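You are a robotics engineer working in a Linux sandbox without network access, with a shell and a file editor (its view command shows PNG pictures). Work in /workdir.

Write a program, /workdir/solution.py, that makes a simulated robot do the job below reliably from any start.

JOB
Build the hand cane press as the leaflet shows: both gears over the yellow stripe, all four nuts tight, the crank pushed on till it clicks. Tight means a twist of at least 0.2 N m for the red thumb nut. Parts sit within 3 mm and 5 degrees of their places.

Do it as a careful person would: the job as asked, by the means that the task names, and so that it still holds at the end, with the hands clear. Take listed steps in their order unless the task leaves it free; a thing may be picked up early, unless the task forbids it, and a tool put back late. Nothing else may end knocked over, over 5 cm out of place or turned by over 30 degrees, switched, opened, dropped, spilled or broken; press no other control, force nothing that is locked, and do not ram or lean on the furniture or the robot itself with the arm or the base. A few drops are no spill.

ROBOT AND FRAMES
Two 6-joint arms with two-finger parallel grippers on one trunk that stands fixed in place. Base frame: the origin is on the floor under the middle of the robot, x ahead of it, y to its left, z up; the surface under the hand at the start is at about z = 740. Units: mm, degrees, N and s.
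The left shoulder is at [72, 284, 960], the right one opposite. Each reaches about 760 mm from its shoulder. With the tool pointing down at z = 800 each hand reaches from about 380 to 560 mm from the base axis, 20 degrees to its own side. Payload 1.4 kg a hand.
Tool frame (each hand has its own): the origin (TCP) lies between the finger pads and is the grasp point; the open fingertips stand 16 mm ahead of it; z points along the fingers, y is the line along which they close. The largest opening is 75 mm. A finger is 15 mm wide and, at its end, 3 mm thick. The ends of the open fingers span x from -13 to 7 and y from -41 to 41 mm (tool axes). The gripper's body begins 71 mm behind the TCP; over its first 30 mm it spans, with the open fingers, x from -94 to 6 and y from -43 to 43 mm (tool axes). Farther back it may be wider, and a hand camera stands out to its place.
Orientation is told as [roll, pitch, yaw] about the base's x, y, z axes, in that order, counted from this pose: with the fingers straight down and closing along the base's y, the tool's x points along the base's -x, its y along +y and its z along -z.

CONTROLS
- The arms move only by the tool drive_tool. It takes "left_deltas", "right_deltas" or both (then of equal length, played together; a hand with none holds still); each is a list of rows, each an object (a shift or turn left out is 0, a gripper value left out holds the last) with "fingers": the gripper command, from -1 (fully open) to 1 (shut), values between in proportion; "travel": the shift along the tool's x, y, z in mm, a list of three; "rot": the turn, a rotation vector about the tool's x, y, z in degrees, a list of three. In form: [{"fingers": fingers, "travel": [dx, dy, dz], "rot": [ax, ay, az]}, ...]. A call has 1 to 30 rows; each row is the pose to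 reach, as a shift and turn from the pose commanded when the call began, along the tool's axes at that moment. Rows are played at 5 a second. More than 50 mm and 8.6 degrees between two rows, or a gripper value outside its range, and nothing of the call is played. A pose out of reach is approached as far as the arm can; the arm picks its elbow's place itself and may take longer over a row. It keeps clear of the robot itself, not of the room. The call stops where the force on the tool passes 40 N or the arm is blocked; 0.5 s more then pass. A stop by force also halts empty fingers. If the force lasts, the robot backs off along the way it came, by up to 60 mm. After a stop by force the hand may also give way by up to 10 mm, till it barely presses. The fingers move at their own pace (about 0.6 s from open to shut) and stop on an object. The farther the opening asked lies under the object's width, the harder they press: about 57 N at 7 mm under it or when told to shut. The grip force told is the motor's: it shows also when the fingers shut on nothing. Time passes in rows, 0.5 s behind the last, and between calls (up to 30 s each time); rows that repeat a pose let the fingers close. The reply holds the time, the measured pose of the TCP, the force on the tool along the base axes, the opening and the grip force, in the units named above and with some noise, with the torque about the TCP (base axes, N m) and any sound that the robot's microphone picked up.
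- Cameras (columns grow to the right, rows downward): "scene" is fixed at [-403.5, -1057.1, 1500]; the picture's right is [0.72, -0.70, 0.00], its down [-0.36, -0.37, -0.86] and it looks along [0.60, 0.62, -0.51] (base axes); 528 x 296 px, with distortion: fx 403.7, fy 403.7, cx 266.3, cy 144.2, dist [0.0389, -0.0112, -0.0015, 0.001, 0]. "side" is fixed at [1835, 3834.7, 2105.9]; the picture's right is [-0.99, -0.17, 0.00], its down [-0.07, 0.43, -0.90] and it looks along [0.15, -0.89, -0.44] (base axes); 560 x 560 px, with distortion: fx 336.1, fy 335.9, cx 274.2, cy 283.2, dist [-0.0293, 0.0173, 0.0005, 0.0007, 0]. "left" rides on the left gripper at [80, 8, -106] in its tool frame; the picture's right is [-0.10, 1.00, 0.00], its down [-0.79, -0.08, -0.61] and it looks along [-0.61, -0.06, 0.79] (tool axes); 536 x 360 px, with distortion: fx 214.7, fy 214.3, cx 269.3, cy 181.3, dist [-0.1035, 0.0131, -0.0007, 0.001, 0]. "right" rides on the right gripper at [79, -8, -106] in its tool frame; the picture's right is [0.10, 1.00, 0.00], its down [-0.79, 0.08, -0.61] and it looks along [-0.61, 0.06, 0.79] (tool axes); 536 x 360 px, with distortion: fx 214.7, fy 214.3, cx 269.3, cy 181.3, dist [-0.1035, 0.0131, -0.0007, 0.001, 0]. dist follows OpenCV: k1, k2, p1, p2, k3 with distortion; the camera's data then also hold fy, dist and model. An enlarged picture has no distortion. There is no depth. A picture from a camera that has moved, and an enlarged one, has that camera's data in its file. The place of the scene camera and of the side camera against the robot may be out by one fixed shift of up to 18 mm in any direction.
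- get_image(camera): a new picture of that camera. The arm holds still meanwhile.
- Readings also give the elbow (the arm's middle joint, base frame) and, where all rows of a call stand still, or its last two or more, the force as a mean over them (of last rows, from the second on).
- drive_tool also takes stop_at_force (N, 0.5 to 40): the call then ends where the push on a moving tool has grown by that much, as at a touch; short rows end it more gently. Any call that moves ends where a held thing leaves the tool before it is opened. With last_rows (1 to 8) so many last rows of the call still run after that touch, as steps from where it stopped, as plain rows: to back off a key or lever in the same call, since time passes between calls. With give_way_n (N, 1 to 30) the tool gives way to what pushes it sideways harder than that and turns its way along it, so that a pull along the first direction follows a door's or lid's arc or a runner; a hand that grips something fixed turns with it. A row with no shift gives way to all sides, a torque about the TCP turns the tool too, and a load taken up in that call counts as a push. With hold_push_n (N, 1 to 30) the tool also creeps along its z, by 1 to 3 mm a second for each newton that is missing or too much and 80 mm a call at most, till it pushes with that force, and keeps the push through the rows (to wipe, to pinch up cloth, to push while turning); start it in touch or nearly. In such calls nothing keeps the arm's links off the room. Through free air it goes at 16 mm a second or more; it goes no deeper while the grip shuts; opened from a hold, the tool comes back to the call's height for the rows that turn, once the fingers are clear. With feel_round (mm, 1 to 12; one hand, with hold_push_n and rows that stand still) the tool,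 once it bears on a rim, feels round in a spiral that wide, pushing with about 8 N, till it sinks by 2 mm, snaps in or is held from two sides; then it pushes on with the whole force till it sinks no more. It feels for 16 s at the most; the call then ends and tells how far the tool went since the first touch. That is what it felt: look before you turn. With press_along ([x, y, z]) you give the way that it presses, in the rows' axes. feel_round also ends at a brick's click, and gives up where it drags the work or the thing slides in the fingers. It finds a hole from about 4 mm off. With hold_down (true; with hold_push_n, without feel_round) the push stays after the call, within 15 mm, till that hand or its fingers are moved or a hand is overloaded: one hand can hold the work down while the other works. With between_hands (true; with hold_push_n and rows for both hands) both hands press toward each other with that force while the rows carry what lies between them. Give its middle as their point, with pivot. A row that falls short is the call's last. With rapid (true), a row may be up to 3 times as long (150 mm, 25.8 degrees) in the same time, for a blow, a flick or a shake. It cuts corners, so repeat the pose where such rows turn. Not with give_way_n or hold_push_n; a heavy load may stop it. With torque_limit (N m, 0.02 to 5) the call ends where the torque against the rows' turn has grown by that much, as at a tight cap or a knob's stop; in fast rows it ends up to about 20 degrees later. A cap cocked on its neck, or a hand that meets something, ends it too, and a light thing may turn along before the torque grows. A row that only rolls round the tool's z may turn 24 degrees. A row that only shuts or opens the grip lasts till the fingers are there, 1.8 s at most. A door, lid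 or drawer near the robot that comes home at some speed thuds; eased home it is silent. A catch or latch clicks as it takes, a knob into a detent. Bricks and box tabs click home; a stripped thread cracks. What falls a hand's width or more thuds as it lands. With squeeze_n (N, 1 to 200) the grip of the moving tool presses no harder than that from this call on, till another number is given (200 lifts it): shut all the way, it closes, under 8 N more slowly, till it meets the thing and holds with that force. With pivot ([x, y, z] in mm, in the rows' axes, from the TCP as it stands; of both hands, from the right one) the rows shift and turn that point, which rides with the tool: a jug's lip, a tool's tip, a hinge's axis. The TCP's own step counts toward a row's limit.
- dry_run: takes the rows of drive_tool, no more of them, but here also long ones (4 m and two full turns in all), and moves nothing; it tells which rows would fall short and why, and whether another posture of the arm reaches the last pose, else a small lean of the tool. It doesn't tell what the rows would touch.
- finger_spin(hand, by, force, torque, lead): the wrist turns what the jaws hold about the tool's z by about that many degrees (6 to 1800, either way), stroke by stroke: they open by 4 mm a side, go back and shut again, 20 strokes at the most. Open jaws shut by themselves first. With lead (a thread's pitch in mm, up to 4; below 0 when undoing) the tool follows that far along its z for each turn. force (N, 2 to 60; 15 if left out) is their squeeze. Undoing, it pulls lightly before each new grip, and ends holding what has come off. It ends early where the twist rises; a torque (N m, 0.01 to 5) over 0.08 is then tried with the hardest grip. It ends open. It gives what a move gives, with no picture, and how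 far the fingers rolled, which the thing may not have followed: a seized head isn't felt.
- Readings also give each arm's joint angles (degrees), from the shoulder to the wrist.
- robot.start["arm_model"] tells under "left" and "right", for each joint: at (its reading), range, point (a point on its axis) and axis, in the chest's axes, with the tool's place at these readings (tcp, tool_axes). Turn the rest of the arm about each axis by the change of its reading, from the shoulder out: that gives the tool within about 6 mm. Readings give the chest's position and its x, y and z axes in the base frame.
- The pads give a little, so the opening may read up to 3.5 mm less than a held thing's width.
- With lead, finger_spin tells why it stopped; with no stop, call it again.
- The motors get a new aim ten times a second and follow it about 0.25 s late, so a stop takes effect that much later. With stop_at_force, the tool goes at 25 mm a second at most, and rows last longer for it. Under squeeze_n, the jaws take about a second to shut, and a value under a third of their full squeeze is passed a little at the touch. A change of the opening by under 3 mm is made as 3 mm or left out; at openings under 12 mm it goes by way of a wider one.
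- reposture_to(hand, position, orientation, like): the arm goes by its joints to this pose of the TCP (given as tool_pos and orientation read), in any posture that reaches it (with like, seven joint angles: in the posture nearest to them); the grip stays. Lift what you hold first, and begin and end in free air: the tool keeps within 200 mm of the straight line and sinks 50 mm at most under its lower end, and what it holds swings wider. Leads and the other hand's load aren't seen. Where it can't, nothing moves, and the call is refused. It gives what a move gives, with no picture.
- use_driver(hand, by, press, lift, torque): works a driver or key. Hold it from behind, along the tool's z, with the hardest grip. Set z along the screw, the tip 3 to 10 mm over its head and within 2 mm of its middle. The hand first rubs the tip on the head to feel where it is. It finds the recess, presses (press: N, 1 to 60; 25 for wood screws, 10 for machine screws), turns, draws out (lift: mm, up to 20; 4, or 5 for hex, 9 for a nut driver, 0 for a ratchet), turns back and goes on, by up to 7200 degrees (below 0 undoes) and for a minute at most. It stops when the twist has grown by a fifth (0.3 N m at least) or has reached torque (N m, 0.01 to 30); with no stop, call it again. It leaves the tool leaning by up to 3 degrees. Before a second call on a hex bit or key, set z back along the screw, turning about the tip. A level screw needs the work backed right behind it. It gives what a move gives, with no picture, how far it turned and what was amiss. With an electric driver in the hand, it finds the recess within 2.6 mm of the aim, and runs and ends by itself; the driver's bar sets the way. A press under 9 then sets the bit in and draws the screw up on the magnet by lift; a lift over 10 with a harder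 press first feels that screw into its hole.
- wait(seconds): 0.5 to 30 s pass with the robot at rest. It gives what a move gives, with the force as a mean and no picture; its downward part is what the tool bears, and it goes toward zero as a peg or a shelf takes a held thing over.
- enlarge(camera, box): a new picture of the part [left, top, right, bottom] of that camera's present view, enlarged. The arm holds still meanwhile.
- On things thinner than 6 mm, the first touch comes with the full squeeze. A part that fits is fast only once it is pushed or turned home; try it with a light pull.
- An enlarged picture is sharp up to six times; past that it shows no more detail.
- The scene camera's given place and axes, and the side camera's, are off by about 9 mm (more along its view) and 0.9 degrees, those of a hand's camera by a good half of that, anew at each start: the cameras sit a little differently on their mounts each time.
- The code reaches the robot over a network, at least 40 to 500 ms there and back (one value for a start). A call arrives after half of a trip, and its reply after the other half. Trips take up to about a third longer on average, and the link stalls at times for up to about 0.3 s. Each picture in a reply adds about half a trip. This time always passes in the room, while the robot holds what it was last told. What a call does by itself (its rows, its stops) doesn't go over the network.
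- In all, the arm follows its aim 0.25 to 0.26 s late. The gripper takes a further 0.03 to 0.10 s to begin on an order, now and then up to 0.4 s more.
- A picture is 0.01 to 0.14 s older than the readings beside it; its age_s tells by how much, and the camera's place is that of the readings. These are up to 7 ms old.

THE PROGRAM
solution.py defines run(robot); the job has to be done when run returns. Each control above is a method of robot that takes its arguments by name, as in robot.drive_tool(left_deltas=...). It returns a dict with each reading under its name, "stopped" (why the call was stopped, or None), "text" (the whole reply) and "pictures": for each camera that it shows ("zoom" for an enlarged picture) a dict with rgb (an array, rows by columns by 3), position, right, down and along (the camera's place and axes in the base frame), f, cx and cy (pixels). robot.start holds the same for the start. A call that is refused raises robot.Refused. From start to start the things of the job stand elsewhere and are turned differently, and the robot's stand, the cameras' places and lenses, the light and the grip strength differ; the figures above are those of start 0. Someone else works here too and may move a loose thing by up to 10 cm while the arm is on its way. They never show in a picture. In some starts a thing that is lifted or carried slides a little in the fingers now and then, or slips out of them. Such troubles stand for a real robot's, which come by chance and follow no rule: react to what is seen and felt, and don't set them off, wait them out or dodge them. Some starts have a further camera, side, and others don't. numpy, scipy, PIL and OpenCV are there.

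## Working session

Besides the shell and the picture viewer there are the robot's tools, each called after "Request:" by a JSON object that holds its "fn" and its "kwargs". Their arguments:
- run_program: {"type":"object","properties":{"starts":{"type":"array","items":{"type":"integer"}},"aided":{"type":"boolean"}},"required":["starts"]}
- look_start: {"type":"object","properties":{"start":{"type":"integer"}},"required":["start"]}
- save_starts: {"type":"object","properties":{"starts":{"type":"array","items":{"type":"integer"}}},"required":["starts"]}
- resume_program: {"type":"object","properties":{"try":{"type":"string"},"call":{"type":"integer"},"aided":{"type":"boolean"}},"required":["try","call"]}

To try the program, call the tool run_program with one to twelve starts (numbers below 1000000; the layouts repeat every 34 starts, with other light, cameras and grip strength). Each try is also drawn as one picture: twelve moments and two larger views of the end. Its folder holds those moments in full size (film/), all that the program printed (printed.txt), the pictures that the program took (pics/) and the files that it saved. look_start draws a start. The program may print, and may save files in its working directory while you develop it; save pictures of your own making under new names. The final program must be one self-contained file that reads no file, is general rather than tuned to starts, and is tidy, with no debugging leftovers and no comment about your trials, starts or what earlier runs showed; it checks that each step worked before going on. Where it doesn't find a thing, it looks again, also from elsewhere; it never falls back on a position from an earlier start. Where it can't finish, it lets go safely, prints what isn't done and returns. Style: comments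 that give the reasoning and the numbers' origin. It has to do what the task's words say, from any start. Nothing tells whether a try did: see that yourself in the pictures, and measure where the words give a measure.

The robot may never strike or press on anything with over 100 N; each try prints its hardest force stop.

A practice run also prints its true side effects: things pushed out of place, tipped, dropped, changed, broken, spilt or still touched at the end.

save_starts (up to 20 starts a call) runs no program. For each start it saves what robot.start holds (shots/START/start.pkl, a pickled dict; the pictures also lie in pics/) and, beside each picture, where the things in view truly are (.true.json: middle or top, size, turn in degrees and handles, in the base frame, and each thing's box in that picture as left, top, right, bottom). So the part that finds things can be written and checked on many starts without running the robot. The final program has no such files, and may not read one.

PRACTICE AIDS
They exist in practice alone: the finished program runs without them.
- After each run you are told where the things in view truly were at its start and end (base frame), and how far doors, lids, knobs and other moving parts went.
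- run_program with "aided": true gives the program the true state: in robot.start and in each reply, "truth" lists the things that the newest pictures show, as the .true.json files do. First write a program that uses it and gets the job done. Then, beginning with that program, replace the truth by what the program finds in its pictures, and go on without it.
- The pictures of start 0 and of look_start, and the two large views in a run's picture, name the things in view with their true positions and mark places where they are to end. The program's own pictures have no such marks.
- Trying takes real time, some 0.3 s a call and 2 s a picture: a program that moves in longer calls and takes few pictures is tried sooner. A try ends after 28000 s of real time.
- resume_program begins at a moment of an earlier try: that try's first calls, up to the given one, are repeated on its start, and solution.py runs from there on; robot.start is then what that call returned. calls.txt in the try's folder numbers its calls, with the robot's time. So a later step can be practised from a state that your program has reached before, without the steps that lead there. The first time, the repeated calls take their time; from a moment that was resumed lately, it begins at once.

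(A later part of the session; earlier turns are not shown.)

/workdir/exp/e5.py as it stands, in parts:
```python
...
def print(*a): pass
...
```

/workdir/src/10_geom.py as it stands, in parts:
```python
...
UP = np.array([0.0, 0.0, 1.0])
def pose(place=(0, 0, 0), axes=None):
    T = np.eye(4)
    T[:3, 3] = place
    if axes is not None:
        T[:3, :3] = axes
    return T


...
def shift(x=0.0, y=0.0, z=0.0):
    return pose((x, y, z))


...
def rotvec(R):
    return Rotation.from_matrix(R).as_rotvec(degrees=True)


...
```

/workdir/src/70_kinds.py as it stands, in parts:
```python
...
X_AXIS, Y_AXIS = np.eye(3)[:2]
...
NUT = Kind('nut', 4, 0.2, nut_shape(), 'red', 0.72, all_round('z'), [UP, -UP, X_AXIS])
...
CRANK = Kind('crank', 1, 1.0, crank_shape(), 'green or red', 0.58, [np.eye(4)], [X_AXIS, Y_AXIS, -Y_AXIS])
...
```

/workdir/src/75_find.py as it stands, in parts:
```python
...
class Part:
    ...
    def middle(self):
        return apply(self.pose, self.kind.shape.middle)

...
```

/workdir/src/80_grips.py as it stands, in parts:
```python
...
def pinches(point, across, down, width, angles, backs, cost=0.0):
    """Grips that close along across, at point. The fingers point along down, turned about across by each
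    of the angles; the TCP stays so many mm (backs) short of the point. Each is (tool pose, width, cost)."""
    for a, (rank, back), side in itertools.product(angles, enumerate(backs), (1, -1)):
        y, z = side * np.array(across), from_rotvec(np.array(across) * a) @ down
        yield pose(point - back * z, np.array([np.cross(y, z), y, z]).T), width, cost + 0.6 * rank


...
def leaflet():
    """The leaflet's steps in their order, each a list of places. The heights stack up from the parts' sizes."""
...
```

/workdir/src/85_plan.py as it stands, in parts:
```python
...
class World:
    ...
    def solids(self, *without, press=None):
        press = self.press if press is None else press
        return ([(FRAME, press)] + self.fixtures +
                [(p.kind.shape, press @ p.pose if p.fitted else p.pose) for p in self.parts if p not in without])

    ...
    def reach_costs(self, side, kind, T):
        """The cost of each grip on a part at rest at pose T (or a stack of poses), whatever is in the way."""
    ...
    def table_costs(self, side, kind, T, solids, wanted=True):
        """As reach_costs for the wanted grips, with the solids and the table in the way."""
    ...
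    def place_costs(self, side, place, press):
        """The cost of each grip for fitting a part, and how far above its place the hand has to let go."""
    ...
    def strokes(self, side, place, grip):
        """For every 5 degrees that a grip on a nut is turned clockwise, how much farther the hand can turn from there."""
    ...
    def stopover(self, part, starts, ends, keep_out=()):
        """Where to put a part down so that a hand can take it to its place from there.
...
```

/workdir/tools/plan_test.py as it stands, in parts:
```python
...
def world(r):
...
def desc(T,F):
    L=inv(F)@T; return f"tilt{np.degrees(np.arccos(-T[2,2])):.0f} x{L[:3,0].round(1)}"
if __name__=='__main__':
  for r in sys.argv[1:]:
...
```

```bash
cd /workdir; python3 - <<'EOF'
s=open('tools/plan_test.py').read()
i=s.index("if __name__")
s=s[:i]+'''def simulate(W,verbose=False):
    steps=leaflet()
    for step in steps:
        for n in range(1 if step[0].kind is CRANK else len(step)):
            places=step if step[0].kind is CRANK else [p for p in step if p.part is None]; kind=step[0].kind; t=time.time()
            plans={s:np.array([W.place_costs(s,p,W.press) for p in places]) for s in(1,-1)}; E={s:p[:,0].min(0) for s,p in plans.items()}; msg=''
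            cand=[p for p in W.parts if p.kind is kind and not p.fitted]
            if not cand: print(kind.name,'missing'); continue
            for hop in range(4):
                ST={(p,s):W.table_costs(s,kind,p.pose,W.solids(p)) for p in cand for s in(1,-1)}
                D={k:v.min(1)+E[k[1]].min(1)+kind.grip_costs for k,v in ST.items()}; p,s=min(D,key=lambda k:D[k].min()); c=D[p,s].min()
                if c<np.inf: break
                p=min(cand,key=lambda p:min(ST[p,s].min() for s in(1,-1))); st=W.stopover(p,{s:ST[p,s] for s in E},E)
                msg+=f' | at {p.middle.round()} up {p.pose[2,:3].round(1)} start '+' '.join(f'{ST[p,s].min():.1f}/{W.table_costs(s,kind,p.pose,[]).min():.1f}/{W.reach_costs(s,kind,p.pose).min():.1f}' for s in(1,-1))+(f' stop {st[0]:.1f} side{st[1]} at{st[2][:3,3].round()}' if st else ' NONE')
                if not st: break
                p.pose=st[2]
            place=places[0]
            if c<np.inf:
                i=D[p,s].argmin(); j=E[s][i].argmin(); k=plans[s][:,0,i,j].argmin(); place=places[k]
                msg+=f' | direct {c:.1f} side{s} drop{plans[s][k,1,i,j]:.0f} {kind.grips[i,j][:3,3].round()} '+desc(W.press@place.pose@kind.grips[i,j],W.press)+(f' spin{rotvec(place.pose[:3,:3])[0]:.0f}' if kind is CRANK else '')
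            p.fitted=True; p.pose=place.pose; place.part=p
            if kind is NUT:
                o=[(W.strokes(s,place,next(pinches((0,0,3),Y_AXIS,-UP,26,[a],[9]))[0]).max(),s,a) for s in(1,-1) for a in range(-40,41,5)]
                o=max(o,key=lambda o:min(o[0],200)-abs(o[2])); msg+=f' stroke {o}'
                if o[0]<120: msg+=' start'
            if verbose or 'start' in msg or c>14 or kind is CRANK: print(f'{kind.name:12s}{place.pose[:2,3]} t{time.time()-t:.1f} goal',' '.join(f'{E[s].min():.1f}' for s in E),msg,flush=True)
if __name__=='__main__':
  for r in sys.argv[1:]:
    if r=='-v': continue
    W=world(r); F=W.press; d=np.clip(F[0,3]-435,0,175); W.press=F@shift(y=-d); print('==',r,W.press[:2,3]); simulate(W,'-v' in sys.argv)
'''
open('tools/plan_test.py','w').write(s)
EOF
L=$(ls runs/014_*/world.pkl | cut -d/ -f2); A=$(echo $L | cut -d' ' -f1-6); B=$(echo $L | cut -d' ' -f7-); (timeout 550 python3 tools/plan_test.py $A > /tmp/p1.txt 2>&1 &  timeout 550 python3 tools/plan_test.py $B > /tmp/p2.txt 2>&1; wait); cat /tmp/p1.txt /tmp/p2.txt | cut -c1-260
```

```text
load 1.1970317363739014 766 [('feed plate', (86, 2)), ('crank', (509, 1)), ('nut', (72, 24)), ('brass block', (204, 2)), ('short roller', (170, 24)), ('pan', (495, 2)), ('strainer', (29, 2)), ('white block', (175, 4)), ('bridge', (135, 4)), ('black block', (19
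== 014_start10 [435.14  78.5 ]
white block [-64.   0.] t0.9 goal 0.0 0.0  | at [ 392. -295.  776.] up [0.  0.3 1. ] start 5.2/5.2/2.7 0.0/0.0/0.0 stop 3.5 side-1 at[ 477. -145.  775.] | direct 2.3 side1 drop0 [-0. -9. 28.] tilt40 x[-0.  -0.8 -0.6]
black block [-64.   0.] t0.5 goal 1.7 3.5  | at [ 366. -174.  761.] up [-0. -0.  1.] start inf/inf/0.1 0.0/0.0/0.0 stop 4.8 side-1 at[ 400. -104.  761.] | direct 4.0 side1 drop18 [-0. -5. 16.] tilt20 x[-0.  -0.9 -0.3]
bridge      [-64.   0.] t0.7 goal 0.5 1.1  | at [548. -78. 755.] up [ 0. -0.  1.] start inf/0.7/0.2 inf/0.4/0.2 NONE
crank       [86.  0.] t3.4 goal 6.7 0.1  | at [ 650. -288.  755.] up [-0.1  1.  -0.1] start inf/inf/inf inf/inf/0.2 NONE
== 014_start12 [435. -10.]
pan         [0. 0.] t1.5 goal 1.4 1.1  | at [457. 303. 762.] up [ 0. -0. -1.] start inf/inf/inf inf/inf/inf NONE
brass block [-64.   0.] t1.0 goal 3.0 1.5  | at [ 485. -130.  762.] up [-0.9 -0.   0.4] start inf/1.3/1.2 inf/0.0/0.0 NONE
crank       [86.  0.] t1.2 goal 6.7 0.1  | direct 14.3 side-1 drop0 [25.  6. -0.] tilt45 x[ 0.7 -0.  -0.7] spin90
== 014_start17 [438.03 -16.05]
brass block [64.  0.] t0.9 goal 1.5 3.8  | at [ 518. -313.  762.] up [ 0. -0.  1.] start inf/inf/inf 1.3/0.0/0.0 stop 16.0 side-1 at[613.   2. 754.] | direct 6.8 side1 drop50 [-0. -9. 15.] tilt40 x[-0.  -0.8 -0.6]
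crank       [86.  0.] t1.1 goal 8.1 0.1  | direct 14.6 side-1 drop0 [25.  6. -0.] tilt45 x[ 0.7 -0.  -0.7] spin90
== 014_start2 [438.  90.]
pan         [0. 0.] t1.4 goal 1.1 inf  | at [426. 441. 761.] up [ 0.  0. -1.] start inf/inf/inf inf/inf/inf NONE
brass block [-64.   0.] t0.7 goal 3.6 1.5  | at [ 508. -155.  762.] up [-0. -0.  1.] start inf/inf/1.1 0.0/0.0/0.0 stop 9.5 side-1 at[508. -90. 762.] | direct 6.5 side1 drop50 [-0. -9. 15.] tilt40 x[-0.  -0.8 -0.6]
crank       [86.  0.] t2.3 goal 6.7 0.2  | at [ 669. -250.  761.] up [-0.  1. -0.] start inf/inf/inf 2.1/2.1/0.1 stop 20.0 side-1 at[ 518. -181.  761.] | direct 8.1 side-1 drop0 [25.  6. -0.] tilt52 x[-0.7  0.4  0.6] spin60
== 014_start20 [435.02 134.92]
pan missing
brass block [-64.   0.] t0.8 goal 3.6 1.6  | at [415.  22. 759.] up [-0.   0.2  1. ] start inf/0.0/0.0 0.9/0.0/0.0 stop 13.3 side-1 at[ 410. -211.  762.] | direct 7.1 side1 drop50 [-0. -9. 15.] tilt40 x[-0.  -0.8 -0.6]
feed plate missing
crank       [86.  0.] t2.2 goal 6.4 0.5  | at [ 603. -198.  760.] up [-0.  1.  0.] start inf/inf/inf 1.2/1.2/0.1 stop 23.0 side-1 at[ 500. -168.  761.] | direct 14.4 side-1 drop0 [25.  6. -0.] tilt45 x[ 0.7 -0.  -0.7] spin90
== 014_start21 [435. 190.]
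white block [-64.   0.] t0.5 goal 0.0 1.8  | at [ 582. -240.  753.] up [ 1. -0.  0.] start inf/inf/inf 0.1/0.1/0.1 stop 7.7 side-1 at[378. -95. 775.] | direct 1.3 side1 drop10 [-0. -1. 19.] tilt20 x[-0.  -0.9 -0.3]
crank       [86.  0.] t2.3 goal 4.5 0.5  | at [ 490. -169.  758.] up [-0.  1. -0.] start inf/inf/1.1 0.0/0.0/0.0 stop 18.8 side-1 at[347. -17. 761.] | direct 14.4 side-1 drop0 [25.  6. -0.] tilt45 x[ 0.7 -0.  -0.7] spin90
load 1.2144954204559326 766 [('feed plate', (86, 2)), ('crank', (509, 1)), ('nut', (72, 24)), ('brass block', (204, 2)), ('short roller', (170, 24)), ('pan', (495, 2)), ('strainer', (29, 2)), ('white block', (175, 4)), ('bridge', (135, 4)), ('black block', (19
== 014_start22 [435.02  74.4 ]
white block [-64.   0.] t0.8 goal 0.0 0.0  | at [500. -78. 775.] up [0. 0. 1.] start 2.3/0.2/0.2 0.0/0.0/0.0 stop 3.3 side-1 at[ 497. -120.  775.] | direct 1.6 side-1 drop0 [-0. -2. 18.] tilt60 x[-0.  -0.5 -0.9]
nut         [-64.  30.] t3.4 goal 0.6 3.7  | at [445. -28. 752.] up [-0.5  0.2  0.8] start inf/0.1/0.0 inf/0.0/0.0 NONE stroke (np.int64(225), 1, -5)
nut missing
crank       [86.  0.] t1.3 goal 6.7 0.2  | direct 14.3 side-1 drop0 [25.  6. -0.] tilt45 x[ 0.7 -0.  -0.7] spin90
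== 014_start25 [435. 132.]
pan         [0. 0.] t1.5 goal 1.1 inf  | at [374. 484. 762.] up [-0. -0. -1.] start inf/inf/inf inf/inf/inf NONE
white block [-64.   0.] t0.7 goal 0.0 0.0  | at [ 511. -269.  760.] up [ 1. -0.  0.] start inf/inf/inf 0.0/0.0/0.0 stop 7.9 side-1 at[476. -33. 775.] | direct 3.4 side1 drop5 [-0. -5. 25.] tilt30 x[-0.  -0.9 -0.5]
crank       [86.  0.] t3.1 goal 6.4 0.5  | at [ 521. -189.  760.] up [-0.  1.  0.] start inf/inf/2.7 0.0/0.0/0.0 stop 19.2 side-1 at[418. -61. 761.] | direct 14.4 side-1 drop0 [25.  6. -0.] tilt45 x[ 0.7 -0.  -0.7] spin90
== 014_start3 [435.02 136.16]
brass block [-64.   0.] t0.7 goal 3.6 1.8  | at [476.  -4. 762.] up [0. 0. 1.] start 2.8/0.0/0.0 0.6/0.5/0.0 stop 9.2 side-1 at[ 497. -103.  762.] | direct 7.0 side1 drop50 [-0. -9. 15.] tilt40 x[-0.  -0.8 -0.6]
black block [-64.   0.] t0.5 goal 1.7 4.0  | at [ 441. -202.  761.] up [-0. -0.  1.] start 3.2/3.2/1.0 0.0/0.0/0.0 stop 5.2 side-1 at[ 437. -104.  761.] | direct 4.4 side1 drop18 [-0. -7. 15.] tilt30 x[-0.  -0.9 -0.5]
bridge      [-64.   0.] t0.4 goal 0.5 1.1  | at [663. -33. 755.] up [ 0. -0.  1.] start inf/inf/1.6 inf/1.4/0.7 NONE
crank       [86.  0.] t1.3 goal 6.4 0.5  | direct 15.3 side-1 drop0 [25.  6. -0.] tilt45 x[ 0.7 -0.  -0.7] spin90
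== 014_start4 [438.  40.]
brass block [-64.   0.] t1.0 goal 3.6 1.5  | at [468. -80. 758.] up [-0.5 -0.   0.9] start inf/0.1/0.1 3.3/0.0/0.0 NONE
bridge      [-64.   0.] t0.6 goal 0.5 1.1  | at [ 622. -205.  755.] up [-0.  0.  1.] start inf/inf/inf inf/inf/inf NONE
crank       [86.  0.] t1.8 goal 6.7 0.2  | at [ 607. -336.  757.] up [-0.  1. -0.] start inf/inf/inf 3.8/3.8/0.1 stop 20.6 side-1 at[ 428. -231.  761.] | direct 8.1 side-1 drop0 [25.  6. -0.] tilt52 x[-0.7  0.4  0.6] spin60
== 014_start5 [435.03  40.98]
brass block [-64.   0.] t0.9 goal 3.6 1.5  | at [ 399. -268.  762.] up [-0. -0.  1.] start inf/inf/1.1 0.0/0.0/0.0 stop 23.3 side-1 at[635. -38. 754.] | direct 10.9 side-1 drop45 [-0. -8. 10.] tilt50 x[-0.  -0.6 -0.8]
white block [-64.   0.] t0.8 goal 0.0 0.0  | at [ 547. -101.  775.] up [0. 0. 1.] start inf/0.5/0.5 0.1/0.1/0.1 stop 5.6 side-1 at[ 543. -141.  775.] | direct 2.5 side-1 drop0 [-0. -8. 23.] tilt50 x[-0.  -0.6 -0.8]
black block [-64.   0.] t0.6 goal 1.7 4.6  | at [470. -77. 758.] up [ 0.  -0.3  1. ] start inf/inf/0.1 2.7/0.0/0.0 NONE
nut         [-64. -30.] t3.1 goal 0.6 3.6  | at [ 697. -352.  758.] up [0.9 0.4 0. ] start inf/inf/inf inf/inf/0.1 NONE stroke (np.int64(230), 1, 0)
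crank       [86.  0.] t1.2 goal 6.7 0.4  | direct 1.7 side-1 drop0 [23. -1.  3.] tilt64 x[-0.5 -0.4  0.8] spin0
== 014_start9 [438.  40.]
white block [64.  0.] t0.8 goal 0.0 0.0  | at [ 483. -394.  753.] up [ 1. -0.  0.] start inf/inf/inf 0.0/0.0/0.0 stop 6.6 side-1 at[613.  -5. 767.] | direct 1.8 side1 drop0 [-0. -8. 23.] tilt50 x[-0.  -0.6 -0.8]
crank       [86.  0.] t1.1 goal 6.7 0.2  | direct 10.4 side-1 drop0 [27.  4. -0.] tilt64 x[ 0.5 -0.4 -0.8] spin60
```

```bash
cd /workdir; ls; wc -l src/*.py exp/*.py tools/*; ls runs | tail -30
```

```text
__pycache__
exp
pics
runs
shots
solution.py
src
start0
tools
view
    10 src/00_head.py
    88 src/10_geom.py
   142 src/20_shape.py
   101 src/30_kin.py
   105 src/40_models.py
   231 src/50_vision.py
   213 src/60_hand.py
    63 src/70_kinds.py
   216 src/75_find.py
   130 src/80_grips.py
   172 src/85_plan.py
   198 src/90_bench.py
   214 src/92_handle.py
   247 src/95_job.py
    91 exp/base.py
    24 exp/e1.py
    35 exp/e2.py
    42 exp/e3.py
    16 exp/e4.py
    99 exp/e5.py
    53 exp/n1.py
     5 exp/r1.py
     6 exp/r2.py
    20 exp/r3.py
     9 exp/r4.py
   134 exp/spy.py
     6 tools/build.sh
    75 tools/dev.py
     4 tools/ed.py
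    11 tools/fr.py
    28 tools/kin.py
     9 tools/mont.py
     5 tools/off.py
     8 tools/ov.py
    39 tools/partsP.py
    45 tools/plan_test.py
    25 tools/survey_test.py
    16 tools/truth.py
   183 tools/vis.py
  3118 total
009_start1
009_start11
010_start1
010_start16
011_start1
012_start1
013_start0
013_start1
014_start10
014_start12
014_start17
014_start2
014_start20
014_start21
014_start22
014_start25
014_start3
014_start4
014_start5
014_start9
015_start2
015_start5
016_start2
017_start2
018_start2
019_start2
020_start2
021_start2
022_start2
023_start2
```

```bash
cd /workdir; cat src/00_head.py src/10_geom.py src/20_shape.py src/30_kin.py
```

```text
import itertools

import cv2
import numpy as np
from scipy.optimize import least_squares
from scipy.spatial import ConvexHull
from scipy.spatial.transform import Rotation

cv2.setNumThreads(1)

# ----------------------------------------------------------------------------
# Rigid motions: 4 x 4 matrices, in mm and degrees
# ----------------------------------------------------------------------------
UP = np.array([0.0, 0.0, 1.0])


def pose(place=(0, 0, 0), axes=None):
    T = np.eye(4)
    T[:3, 3] = place
    if axes is not None:
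        T[:3, :3] = axes
    return T


def rot(axis, degrees):
    """Turn matrix about 'x', 'y' or 'z'; an array of angles gives a stack of them."""
    a = np.radians(degrees)
    k = 'xyz'.index(axis)
    i, j = (k + 1) % 3, (k + 2) % 3
    R = np.zeros(np.shape(a) + (3, 3))
    R[..., k, k] = 1
    R[..., i, i] = R[..., j, j] = np.cos(a)
    R[..., j, i] = np.sin(a)
    R[..., i, j] = -np.sin(a)
    return R


def turn(axis, degrees):
    T = np.tile(np.eye(4), np.shape(degrees) + (1, 1))
    T[..., :3, :3] = rot(axis, degrees)
    return T


def shift(x=0.0, y=0.0, z=0.0):
    return pose((x, y, z))


def from_rotvec(w):
    return cv2.Rodrigues(np.radians(np.asarray(w, float)))[0]


def rotvec(R):
    return Rotation.from_matrix(R).as_rotvec(degrees=True)


def inv(T):
    R = T[:3, :3].T
    return pose(-R @ T[:3, 3], R)


def apply(T, points):
    return np.asarray(points) @ T[:3, :3].T + T[:3, 3]


def norm(v):
    return np.sqrt(np.einsum('...i,...i', v, v))


def unit(v):
    return v / np.maximum(norm(v), 1e-9)[..., None]


def nudge(T, step):
    """T shifted by step[:3] and turned about its own origin by step[3:], both in outer axes."""
    return pose(T[:3, 3] + step[:3], from_rotvec(step[3:]) @ T[:3, :3])


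def gap(A, B):
    """The step that nudges A on to B."""
    return np.r_[B[:3, 3] - A[:3, 3], rotvec(B[:3, :3] @ A[:3, :3].T)]


def line(A, B, mm, degrees):
    """Poses from after A up to B, at most mm and degrees apart."""
    step = gap(A, B)
    n = int(max(1, np.ceil(norm(step[:3]) / mm), np.ceil(norm(step[3:]) / degrees)))
    return [nudge(A, step * k / n) for k in range(1, n + 1)]


def angle(a, b):
    return np.degrees(np.arccos(np.clip(np.sum(unit(a) * unit(b), axis=-1), -1, 1)))


def least_turn(a, b):
    """The smallest turn that takes direction a to direction b."""
    return from_rotvec(unit(np.cross(a, b)) * angle(a, b))


# ----------------------------------------------------------------------------
# Solid models: unions of convex pieces, with their edges and surface sampled
# ----------------------------------------------------------------------------
def box(x, y, z):
    return np.array(list(itertools.product(x, y, z)), float)


def prism(axis, span, outline):
    """A convex outline in the two other coordinates, drawn out along an axis."""
    k = 'xyz'.index(axis)
    return np.vstack([np.insert(np.array(outline, float), k, s, axis=1) for s in span])


def circle(radius, middle=(0, 0), sides=20):
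    a = np.arange(sides) * 2 * np.pi / sides
    return radius * np.c_[np.cos(a), np.sin(a)] + middle


def lathe(axis, profile, middle=(0, 0), sides=20):
    """A convex body of revolution; profile lists (place along the axis, radius)."""
    return np.vstack([prism(axis, [s], circle(r, middle, sides)) for s, r in profile])


def mirrored(pieces, axis):
    flip = np.where(np.arange(3) == 'xyz'.index(axis), -1, 1)
    return list(pieces) + [p * flip for p in pieces]


class Shape:
    """pieces: corner arrays of convex solids. marks: (closed outline, normal) drawn on a face.

    pitch is the distance between the sample points on edges; the surface gets one per 2 pitches.
    """

    def __init__(self, pieces, marks=(), pitch=2.0, shiny=False):
        self.pieces, self.corners = pieces, np.vstack(list(pieces) + [m for m, _ in marks])
        self.middle = (self.corners.min(0) + self.corners.max(0)) / 2
        self.radius = norm(self.corners - self.middle).max()
        planes, edges, faces, first = [], [], [], 0
        for piece in pieces:
            hull = ConvexHull(piece)
            n = hull.equations[:, :3]
            planes.append(np.unique(hull.equations.round(5) + 0.0, axis=0))
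            faces += [(piece[s], m) for s, m in zip(hull.simplices, n)]
            for i, (simplex, beside) in enumerate(zip(hull.simplices, hull.neighbors)):
                for k, j in enumerate(beside):
                    if j > i and n[i] @ n[j] < 0.9995:
                        edges.append([*(np.delete(simplex, k) + first), *n[i], *n[j]])
            first += len(piece)
        self.planes = np.vstack(planes).astype(np.float32)
        self.firsts = np.cumsum([0] + [len(p) for p in planes[:-1]])
        for outline, n in marks:
            edges += [[first + i, first + (i + 1) % len(outline), *n, *n] for i in range(len(outline))]
            first += len(outline)
        self._sample_edges(np.array(edges), pitch)
        self._sample_surface(faces, 2 * pitch)
        self.plain = np.ones(len(self.points), bool)      # edges that have the part's own colour
        self.probes = box(*zip(self.corners.min(0), self.corners.max(0)))
        self.shiny, self.views = shiny, {}

    def _sample_edges(self, edges, pitch):
        ends = edges[:, :2].astype(int)
        count = np.maximum(1, np.round(norm(np.diff(self.corners[ends], axis=1)[:, 0]) / pitch)).astype(int)
        which = np.repeat(np.arange(len(edges)), count)
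        part = np.concatenate([(np.arange(n) + 0.5) / n for n in count])[:, None]
        a, b = self.corners[ends[which, 0]], self.corners[ends[which, 1]]
        p, n1, n2 = a + part * (b - a), edges[which, 2:5], edges[which, 5:8]
        # Where two pieces join, an edge of one is no edge of the whole: there is matter beside it.
        out, side = unit(n1 + n2), unit(n1 - n2)
        free = np.ones(len(p), bool)
        for probe in (out, n1 + 0.6 * side, n2 - 0.6 * side):
            free &= self.distance(p + 0.3 * probe) > 0.02
        self.ends, self.part = ends[which][free], part[free]
        self.points, self.tangents, self.n1, self.n2 = p[free], unit(b - a)[free], n1[free], n2[free]
        bend = np.sum(self.n1 * self.n2, axis=1)
        # Facets of a round face meet at under 32 degrees and show only as its outline.
        self.sharp = (bend < 0.85) | (bend > 0.9999)

    def _sample_surface(self, faces, pitch):
        corners, normals = np.array([f for f, _ in faces]), np.array([n for _, n in faces])
        area = norm(np.cross(corners[:, 1] - corners[:, 0], corners[:, 2] - corners[:, 0])) / 2
        n = int(area.sum() / pitch ** 2) + 1
        which = np.searchsorted(np.cumsum(area), (np.arange(n) + 0.5) * area.sum() / n)
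        weights = np.random.default_rng(0).dirichlet([1, 1, 1], n)
        p = np.einsum('nk,nkj->nj', weights, corners[which])
        outer = self.distance(p + 0.3 * normals[which]) > 0.02
        self.skin, self.skin_normals = p[outer], normals[which][outer]

    def distance(self, points):
        """How far points are from the solid (negative inside); errs on the near side at corners."""
        d = np.asarray(points, np.float32) @ self.planes[:, :3].T + self.planes[:, 3]
        return np.maximum.reduceat(d, self.firsts, axis=-1).min(-1)

    def hides(self, points, eye, grown):
        """For each point, whether the solid, grown by so many mm, lies between it and the eye."""
        ray = points - eye
        along = np.clip(ray @ (self.middle - eye) / np.sum(ray * ray, axis=1), 0, 1)
        near = norm(eye + along[:, None] * ray - self.middle) < self.radius + abs(grown)
        hidden = np.zeros(len(points), bool)
        if near.any():
            at_point = points[near].astype(np.float32) @ self.planes[:, :3].T + (self.planes[:, 3] - grown)
            at_eye = (self.planes[:, :3] @ eye + self.planes[:, 3] - grown).astype(np.float32)
            with np.errstate(divide='ignore', invalid='ignore'):
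                t = at_point / (at_point - at_eye)
            enter = np.where(at_point > 0, np.where(at_eye > 0, 2, t), 0)
            leave = np.where((at_eye > 0) & (at_point <= 0), t, 1)
            hidden[near] = (np.maximum.reduceat(enter, self.firsts, axis=1)
                            < np.minimum.reduceat(leave, self.firsts, axis=1)).any(1)
        return hidden

    def seen_edges(self, eye, most=None):
        """Edge samples that an eye (in the shape's axes) sees, and which of them are outline."""
        view = unit(eye - self.points)
        f1, f2 = np.sum(view * self.n1, axis=1), np.sum(view * self.n2, axis=1)
        outline = (f1 > 0) != (f2 > 0)
        seen = np.flatnonzero(outline | (self.sharp & (f1 > 0.12) & (f2 > 0.12)))
        if most and len(seen) > 2 * most:
            seen = seen[np.linspace(0, len(seen) - 1, 2 * most).astype(int)]
        seen = seen[~self.hides(self.points[seen], eye, -0.05)]
        return seen, outline[seen]

    def seen_skin(self, eye, most):
        seen = np.flatnonzero(np.sum(unit(eye - self.skin) * self.skin_normals, axis=1) > 0.2)
        if len(seen) > most:
            seen = seen[np.linspace(0, len(seen) - 1, most).astype(int)]
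        return seen[~self.hides(self.skin[seen], eye, -0.05)]

    def coloured(self, skin, up):
        """Which surface samples show the part's own colour: the sides of a shiny part mirror the table."""
        return np.sum(self.skin_normals[skin] * up[..., None, :], axis=-1) > (0.5 if self.shiny else -2)

    def view(self, direction):
        """Even draws of the edge, outline and surface samples seen from about this direction."""
        key = tuple(np.round(unit(direction) * 4).astype(int))
        if key not in self.views:
            eye = self.middle + unit(np.array(key) + (0.03, 0.05, 0.07)) * (200 + 2 * self.radius)
            edges, outline = self.seen_edges(eye, 150)
            self.views[key] = [a[np.linspace(0, len(a) - 1, n).astype(int)] for a, n in
                               ((edges, 64), (edges[outline], 32), (self.seen_skin(eye, 80), 24))]
        return self.views[key]


# ----------------------------------------------------------------------------
# Arm kinematics. Lengths and ranges are those of robot.start['arm_model'].
# Joints: shoulder yaw, shoulder pitch, elbow, wrist pitch, wrist yaw, roll.
# ----------------------------------------------------------------------------
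SIDES = {'left': 1, 'right': -1}
SHOULDER_Z = 960.0
UPPER_ARM, FOREARM, FOREARM_BEND = 264.0, np.hypot(245, 60), np.arctan2(60, 245)
WRIST, HAND, TCP_OFF_AXIS = 74.0, 166.3, 44.1
TOOL_AXES = np.array([[0, 0, 1.0], [0, 1, 0], [-1, 0, 0]])
TOOL_DOWN = np.diag([-1.0, 1, -1])
LOWEST = np.array([-100.0, -60, 22, -88, -88, -118])      # the elbow is straight at 14 degrees
HIGHEST = np.array([100.0, 110, 160, 88, 88, 118])


def shoulder(side):
    return np.array([60.0, 300.0 * side, SHOULDER_Z])


def wrist_point(q):
    """Reach and height of the wrist's pitch joint, from the shoulder's pitch joint."""
    a = np.radians(q[..., 1])
    b = a + np.radians(q[..., 2]) - FOREARM_BEND
    return UPPER_ARM * np.sin(a) + FOREARM * np.sin(b), UPPER_ARM * np.cos(a) + FOREARM * np.cos(b)


def two_links(reach, height):
    """Shoulder pitch and elbow for a wrist point; out of reach the arm is straight."""
    cosine = (reach ** 2 + height ** 2 - UPPER_ARM ** 2 - FOREARM ** 2) / (2 * UPPER_ARM * FOREARM)
    e = np.arccos(np.clip(cosine, -1, 1))
    a = np.arctan2(reach, height) - np.arctan2(FOREARM * np.sin(e), UPPER_ARM + FOREARM * np.cos(e))
    return np.degrees(a), np.degrees(e + FOREARM_BEND)


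def forward(side, q):
    """Tool pose for joint angles; takes stacks too."""
    q = np.asarray(q, float)
    pitch = q[..., 1] + q[..., 2] + q[..., 3] - 90
    reach, height = wrist_point(q)
    reach, height = reach + 20 + WRIST * np.cos(np.radians(pitch)), height - WRIST * np.sin(np.radians(pitch))
    yaw = rot('z', q[..., 0])
    R = yaw @ rot('y', pitch) @ rot('z', -q[..., 4]) @ rot('x', q[..., 5]) @ TOOL_AXES
    T = np.zeros(q.shape[:-1] + (4, 4))
    T[..., :3, :3], T[..., 3, 3] = R, 1
    T[..., :3, 3] = (shoulder(side) + yaw[..., 0] * reach[..., None] + UP * height[..., None]
                     + HAND * R[..., 2] + TCP_OFF_AXIS * R[..., 0])
    return T


def joints(side, T):
    """Joint angles for a tool pose; takes stacks too. See slack() for whether they can be had."""
    R = T[..., :3, :3]
    w = T[..., :3, 3] - HAND * R[..., 2] - TCP_OFF_AXIS * R[..., 0] - shoulder(side)
    yaw = np.degrees(np.arctan2(w[..., 1], w[..., 0]))
    R = rot('z', -yaw) @ R
    swing = -np.degrees(np.arcsin(np.clip(R[..., 1, 2], -1, 1)))
    pitch = np.arctan2(-R[..., 2, 2], R[..., 0, 2])
    a, e = two_links(norm(w[..., :2]) - 20 - WRIST * np.cos(pitch), w[..., 2] + WRIST * np.sin(pitch))
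    pitch = np.degrees(pitch)
    M = rot('z', swing) @ rot('y', -pitch) @ R @ TOOL_AXES.T
    return np.stack([yaw, a, e, pitch - a - e + 90, swing, np.degrees(np.arctan2(M[..., 2, 1], M[..., 1, 1]))], -1)


def slack(q):
    """Degrees to the nearest joint limit; the elbow counts a third, as it swings fast near full reach."""
    room = np.minimum(q - LOWEST, HIGHEST - q)
    room[..., 2] /= 3
    return room.min(-1)


def sag(q):
    """How far the arm's weight bends the three pitch joints beyond their readings, in degrees.

    Each bends in step with the levers of what hangs on it; the rates come from sightings of a fixed thing.
    """
    elbow, wrist = UPPER_ARM * np.sin(np.radians(q[..., 1])), wrist_point(q)[0]
    pitch = np.radians(q[..., 1] + q[..., 2] + q[..., 3] - 90)
    hand = (WRIST + 56 * np.cos(np.radians(q[..., 4]))) * np.cos(pitch)
    bend = np.zeros_like(q)
    bend[..., 1], bend[..., 2] = (elbow + 2 * wrist + hand) / 1800, (2 * (wrist - elbow) + hand) / 1400
    bend[..., 3] = hand / 280
    return bend


def levers(side, q, point):
    """How many mm a point (tool axes) moves along x, y and z for each degree of each joint: 6 rows."""
    T = forward(side, q + np.vstack([np.zeros(6), 0.1 * np.eye(6)]))
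    places = T[:, :3, :3] @ point + T[:, :3, 3]
    return (places[1:] - places[0]) / 0.1


def raised(q, height):
    """The posture with the wrist at least this high above the shoulder, drawn in if it must be."""
    reach, now = wrist_point(q)
    if height <= now:
        return q
    out = q.copy()
    out[1:3] = two_links(min(reach, np.sqrt(495 ** 2 - height ** 2)), height)
    out[3] = np.clip(q[1:4].sum() - out[1:3].sum(), -80, 80)
    return out
```

```bash
cd /workdir; cat src/40_models.py src/70_kinds.py
```

```text
# ----------------------------------------------------------------------------
# The kit. Sizes were measured in enlarged pictures of the parts.
# Press axes: origin under the middle of the base, x along the rollers to the
# crank, y away from the feed side, z up. Each part's axes are those of the
# press when it is in its place, with the origin in its middle.
# ----------------------------------------------------------------------------
TABLE_Z = 740.0
BOARD = 8.0           # thickness of the two boards that the parts lie on
CHEEK_X = 64.0        # middle of a cheek
STUD_Y, STUD_TOP, POST_TOP = 30.0, 181.5, 153.0
PIN_Y, PIN_TOP, PIER_TOP = -59.2, 103.7, 86.9
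FLOOR_TOP, WALL_TOP = 14.4, 43.5


def face_circle(axis, place, radius, middle, facing, sides=16):
    return prism(axis, [place], circle(radius, middle, sides)), np.eye(3)['xyz'.index(axis)] * facing


def frame_shape():
    x = (CHEEK_X - 7.7, CHEEK_X + 7.7)
    post = prism('x', x, [(16.3, WALL_TOP), (41.7, WALL_TOP), (41.7, POST_TOP), (20.3, POST_TOP), (16.3, POST_TOP - 4)])
    stud = lathe('z', [(POST_TOP, 3.7), (STUD_TOP - 0.7, 3.7), (STUD_TOP, 3.2)], (CHEEK_X, STUD_Y), 16)
    pin = lathe('z', [(PIER_TOP, 3.7), (PIN_TOP - 3.9, 3.7), (PIN_TOP, 2)], (CHEEK_X, PIN_Y), 16)
    wall = prism('x', x, [(-71.9, FLOOR_TOP), (72.4, FLOOR_TOP), (57.8, WALL_TOP), (-71.9, WALL_TOP)])
    pier = box(x, (-71.9, -41.7), (WALL_TOP, PIER_TOP))
    gusset = prism('x', x, [(41.7, WALL_TOP), (57.8, WALL_TOP), (41.7, 88.9)])
    cheek = mirrored([post, stud], 'y') + [pin, wall, pier, gusset]
    rails = mirrored([box((-30.4, 30.4), (28.2, 34), (FLOOR_TOP, 16.8))], 'y')
    stripe = prism('z', [FLOOR_TOP], [(-96.2, -75), (-77.6, -75), (-77.6, 75), (-96.2, 75)])
    shape = Shape(mirrored(cheek, 'x') + rails + [box((-99.3, 99.3), (-77.5, 77.5), (2.3, FLOOR_TOP))], [(stripe, UP)], 3.0)
    x, y, z = shape.points.T
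    shape.plain = (z < np.where(y < -50, PIER_TOP, POST_TOP) + 0.1) & (x > -75)      # not steel, not the stripe
    return shape


def block_shape(half, saddle_up, saddle_down):
    """A web between the posts with a flange on each face, and half-round saddles for the shafts."""
    a = np.radians([0, 22.5, 45, 67.5, 90])
    ys, depths = [*(7.5 * np.sin(a)), 15.3], [*(7.5 * np.cos(a)), 0]
    slices = [prism('x', (-12.6, 12.6), [(ys[k], z) for k in (i, i + 1) for z in
                                        (half - saddle_up * depths[k], saddle_down * depths[k] - half)])
              for i in range(5)]
    return Shape(mirrored(slices + mirrored([box((8.7, 12.6), (15.3, 19.9), (-half, half))], 'x'), 'y'), pitch=1.0)


def bridge_shape():
    """Its long edges say nothing of where it ends, so the holes get many samples."""
    holes = [face_circle('z', 6.8 * s, 5, (0, STUD_Y * t), s, 40) for s in (1, -1) for t in (1, -1)]
    return Shape([box((-11, 11), (-43.9, 43.9), (-6.8, 6.8))], holes, 2.2, shiny=True)


def nut_shape():
    """A red body with twelve ribs on a brass boss. Its distance is told from its size, so the ribs count."""
    rib = np.array([(12.2, -3.27), (13.5, 0), (12.2, 3.27)])
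    ribs = [prism('z', (-4, 8), np.vstack([rib, -rib])) @ rot('z', a) for a in range(0, 180, 30)]
    shape = Shape(ribs + [lathe('z', [(-8, 7.8), (-4, 7.8)], sides=24)], [face_circle('z', 8 * s, 4.1, (0, 0), s) for s in (1, -1)], 1.0)
    shape.plain = shape.points[:, 2] > -4.1
    shape.sharp &= np.abs(shape.tangents[:, 2]) < 0.5      # the ribs are shaded as if round
    return shape


def feed_shape():
    holes = [face_circle('z', z, 5, (CHEEK_X * t, 0), s) for s, z in ((1, -7.4), (-1, -12)) for t in (1, -1)]
    fins = mirrored([box((18.1, 23.8), (-15.3, 15.3), (-7.4, 11.3))], 'x')
    return Shape([box((-74, 74), (-15.3, 15.3), (-12, -7.4))] + fins, holes, 1.5)


def pan_shape():
    def wall(low, high):
        return np.array([(*p, -13.3) for p in low] + [(*p, 13.3) for p in high])
    side = wall(itertools.product((-52.8, 52.8), (26.2, 27.3)), itertools.product((-54, 54), (27.3, 28.4)))
    end = wall(itertools.product((51.7, 52.8), (-27.3, 27.3)), itertools.product((52.9, 54), (-28.4, 28.4)))
    return Shape(mirrored([side], 'y') + mirrored([end], 'x') + [box((-52.8, 52.8), (-27.3, 27.3), (-13.3, -12))], pitch=1.5, shiny=True)


def strainer_shape():
    feet = mirrored(mirrored([box((38, 42), (14, 18), (-10.5, -3.5))], 'x'), 'y')
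    return Shape([box((-49, 49), (-24, 24), (-3.5, -2)), box((-20, 20), (-1.5, 1.5), (-2, 10.6))] + feet, pitch=1.5)


def roller_shape(end):
    return Shape([lathe('x', [(-92, 26.5), (-80, 26.5)], sides=32), lathe('x', [(-50.2, 23), (50.2, 23)], sides=32),
                  lathe('x', [(-80, 6.8), (end - 1, 6.8), (end, 6)], sides=16)], [face_circle('x', -92, 7, (0, 0), -1)])


def crank_shape():
    """The origin is the mouth of the socket; the arm hangs down."""
    end = (0, -73.3)
    return Shape([lathe('x', [(0, 11.7), (1, 12.7), (23.3, 12.7), (24.3, 11.7)], sides=24),
                  box((1.6, 7.3), (-7.8, 7.8), (end[1], 0)), lathe('x', [(1.3, 10.2), (8.2, 10.2)], end),
                  lathe('x', [(8.2, 7.8), (22, 10.2), (56.2, 10.2), (58.9, 6)], end)],
                 [face_circle('x', 0, 8.4, (0, 0), -1)], 1.5)


# One finger in tool axes, from its inner face: z, lowest x, highest x, thickness at these two, set-back.
FINGER = np.array([(13.3, -5.1, 6.1, 1.0, 2.5, 0), (3.7, -14.2, 6.2, 1.1, 4.2, 0), (-13.7, -28.4, 6.7, 5.5, 7.2, 0.7),
                   (-32.7, -44.1, 7.2, 12.1, 14.7, 1.8), (-50.7, -64.5, 6.3, 21.5, 23.4, 1.5), (-64.7, -95, 6.9, 25.6, 28, 0.9)])


def finger_pieces(opening):
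    cuts = [np.array([(lo, back, z), (hi, back, z), (hi, t_hi, z), (lo, t_lo, z)]) + (0, opening / 2, 0)
            for z, lo, hi, t_lo, t_hi, back in FINGER]
    return [np.vstack(cuts[i:i + 2]) for i in range(len(cuts) - 1)]


# ----------------------------------------------------------------------------
# The kinds of part: how they look, how they may lie, and how to hold them
# ----------------------------------------------------------------------------
X_AXIS, Y_AXIS = np.eye(3)[:2]
HALF_TURN = [np.eye(4), turn('z', 180)]
ANY_SIDE_UP = HALF_TURN + [turn('x', 180), turn('y', 180)]


def all_round(axis):
    return [turn(axis, a) for a in range(0, 360, 15)]


class Kind:
    """weight: in N. sure: a likeness that only a true fit reaches. twins: the turns that leave the part as it was.
    ups: its directions that point up when it rests flat."""

    def __init__(self, name, count, weight, shape, colour, sure, twins, ups, leans=True):
        self.name, self.count, self.weight, self.shape, self.colour = name, count, weight, shape, colour
        self.sure, self.twins, self.leans = sure, np.array(twins), leans
        self.rests = [least_turn(np.array(up) + 1e-6, UP) for up in ups]
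        self.flat = self.distinct([rot('z', a) @ R for R in self.rests for a in range(0, 360, 6)], 4)
        self.tilted = None

    def distinct(self, turns, degrees):
        """Thins out a list of turns, so that no two, twins counted, lie closer than so many degrees."""
        kept = turns[0][None]
        for R in turns[1:]:
            traces = (R @ self.twins[:, :3, :3]).reshape(-1, 9) @ kept.reshape(-1, 9).T
            if traces.max() < 1 + 2 * np.cos(np.radians(degrees + 7.5 * (len(self.twins) > 4))):
                kept = np.concatenate([kept, R[None]])
        return kept

    def any_way(self):
        """Turns that cover all the ways in which it might lean."""
        if self.tilted is None:
            slim = self.shape.radius > 45      # a long part leans by little, but its heading matters more
            leans = [rot('x', a) @ rot('y', b) for a in (-16, 0, 16) for b in (-8, 0, 8)]
            turns = ([R @ lean for R in self.flat for lean in leans] if slim else
                     list(Rotation.random(3000, random_state=0).as_matrix()))
            self.tilted = self.distinct(turns, 6 if slim else 15)
        return self.tilted

    def lowest(self, R):
        """The height of its lowest point above its origin, for a turn or a stack of them."""
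        return (R[..., 2, :] @ self.shape.corners.T).min(-1)


PAN = Kind('pan', 1, 0.6, pan_shape(), 'grey', 0.73, HALF_TURN, [UP, Y_AXIS])
STRAINER = Kind('strainer', 1, 0.5, strainer_shape(), 'grey', 0.74, HALF_TURN, [UP], False)
BRASS = Kind('brass block', 2, 1.7, block_shape(13.8, 1, 0), 'brass', 0.68, HALF_TURN, [UP, -UP, X_AXIS, Y_AXIS])
WHITE = Kind('white block', 2, 0.5, block_shape(26.8, 1, 1), 'white', 0.69, ANY_SIDE_UP, [UP, X_AXIS, Y_AXIS])
BLACK = Kind('black block', 2, 0.3, block_shape(12.8, 0, 1), 'dark', 0.72, HALF_TURN, [UP, -UP, X_AXIS, Y_AXIS])
SHORT = Kind('short roller', 2, 5.0, roller_shape(78), 'grey or dark', 0.6, all_round('x'), [UP], False)
LONG = Kind('long roller', 1, 5.3, roller_shape(103), 'grey or dark', 0.6, all_round('x'), [UP], False)
BRIDGE = Kind('bridge', 2, 0.7, bridge_shape(), 'grey', 0.74, ANY_SIDE_UP, [UP, X_AXIS], False)
NUT = Kind('nut', 4, 0.2, nut_shape(), 'red', 0.72, all_round('z'), [UP, -UP, X_AXIS])
FEED = Kind('feed plate', 1, 0.3, feed_shape(), 'yellow', 0.62, HALF_TURN, [UP, -UP, Y_AXIS])
CRANK = Kind('crank', 1, 1.0, crank_shape(), 'green or red', 0.58, [np.eye(4)], [X_AXIS, Y_AXIS, -Y_AXIS])
# The order of search, the plainest to see first. Both rollers are sought as short ones and told apart later.
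KINDS = [FEED, CRANK, NUT, BRASS, SHORT, PAN, STRAINER, WHITE, BRIDGE, BLACK]
FRAME = frame_shape()
```

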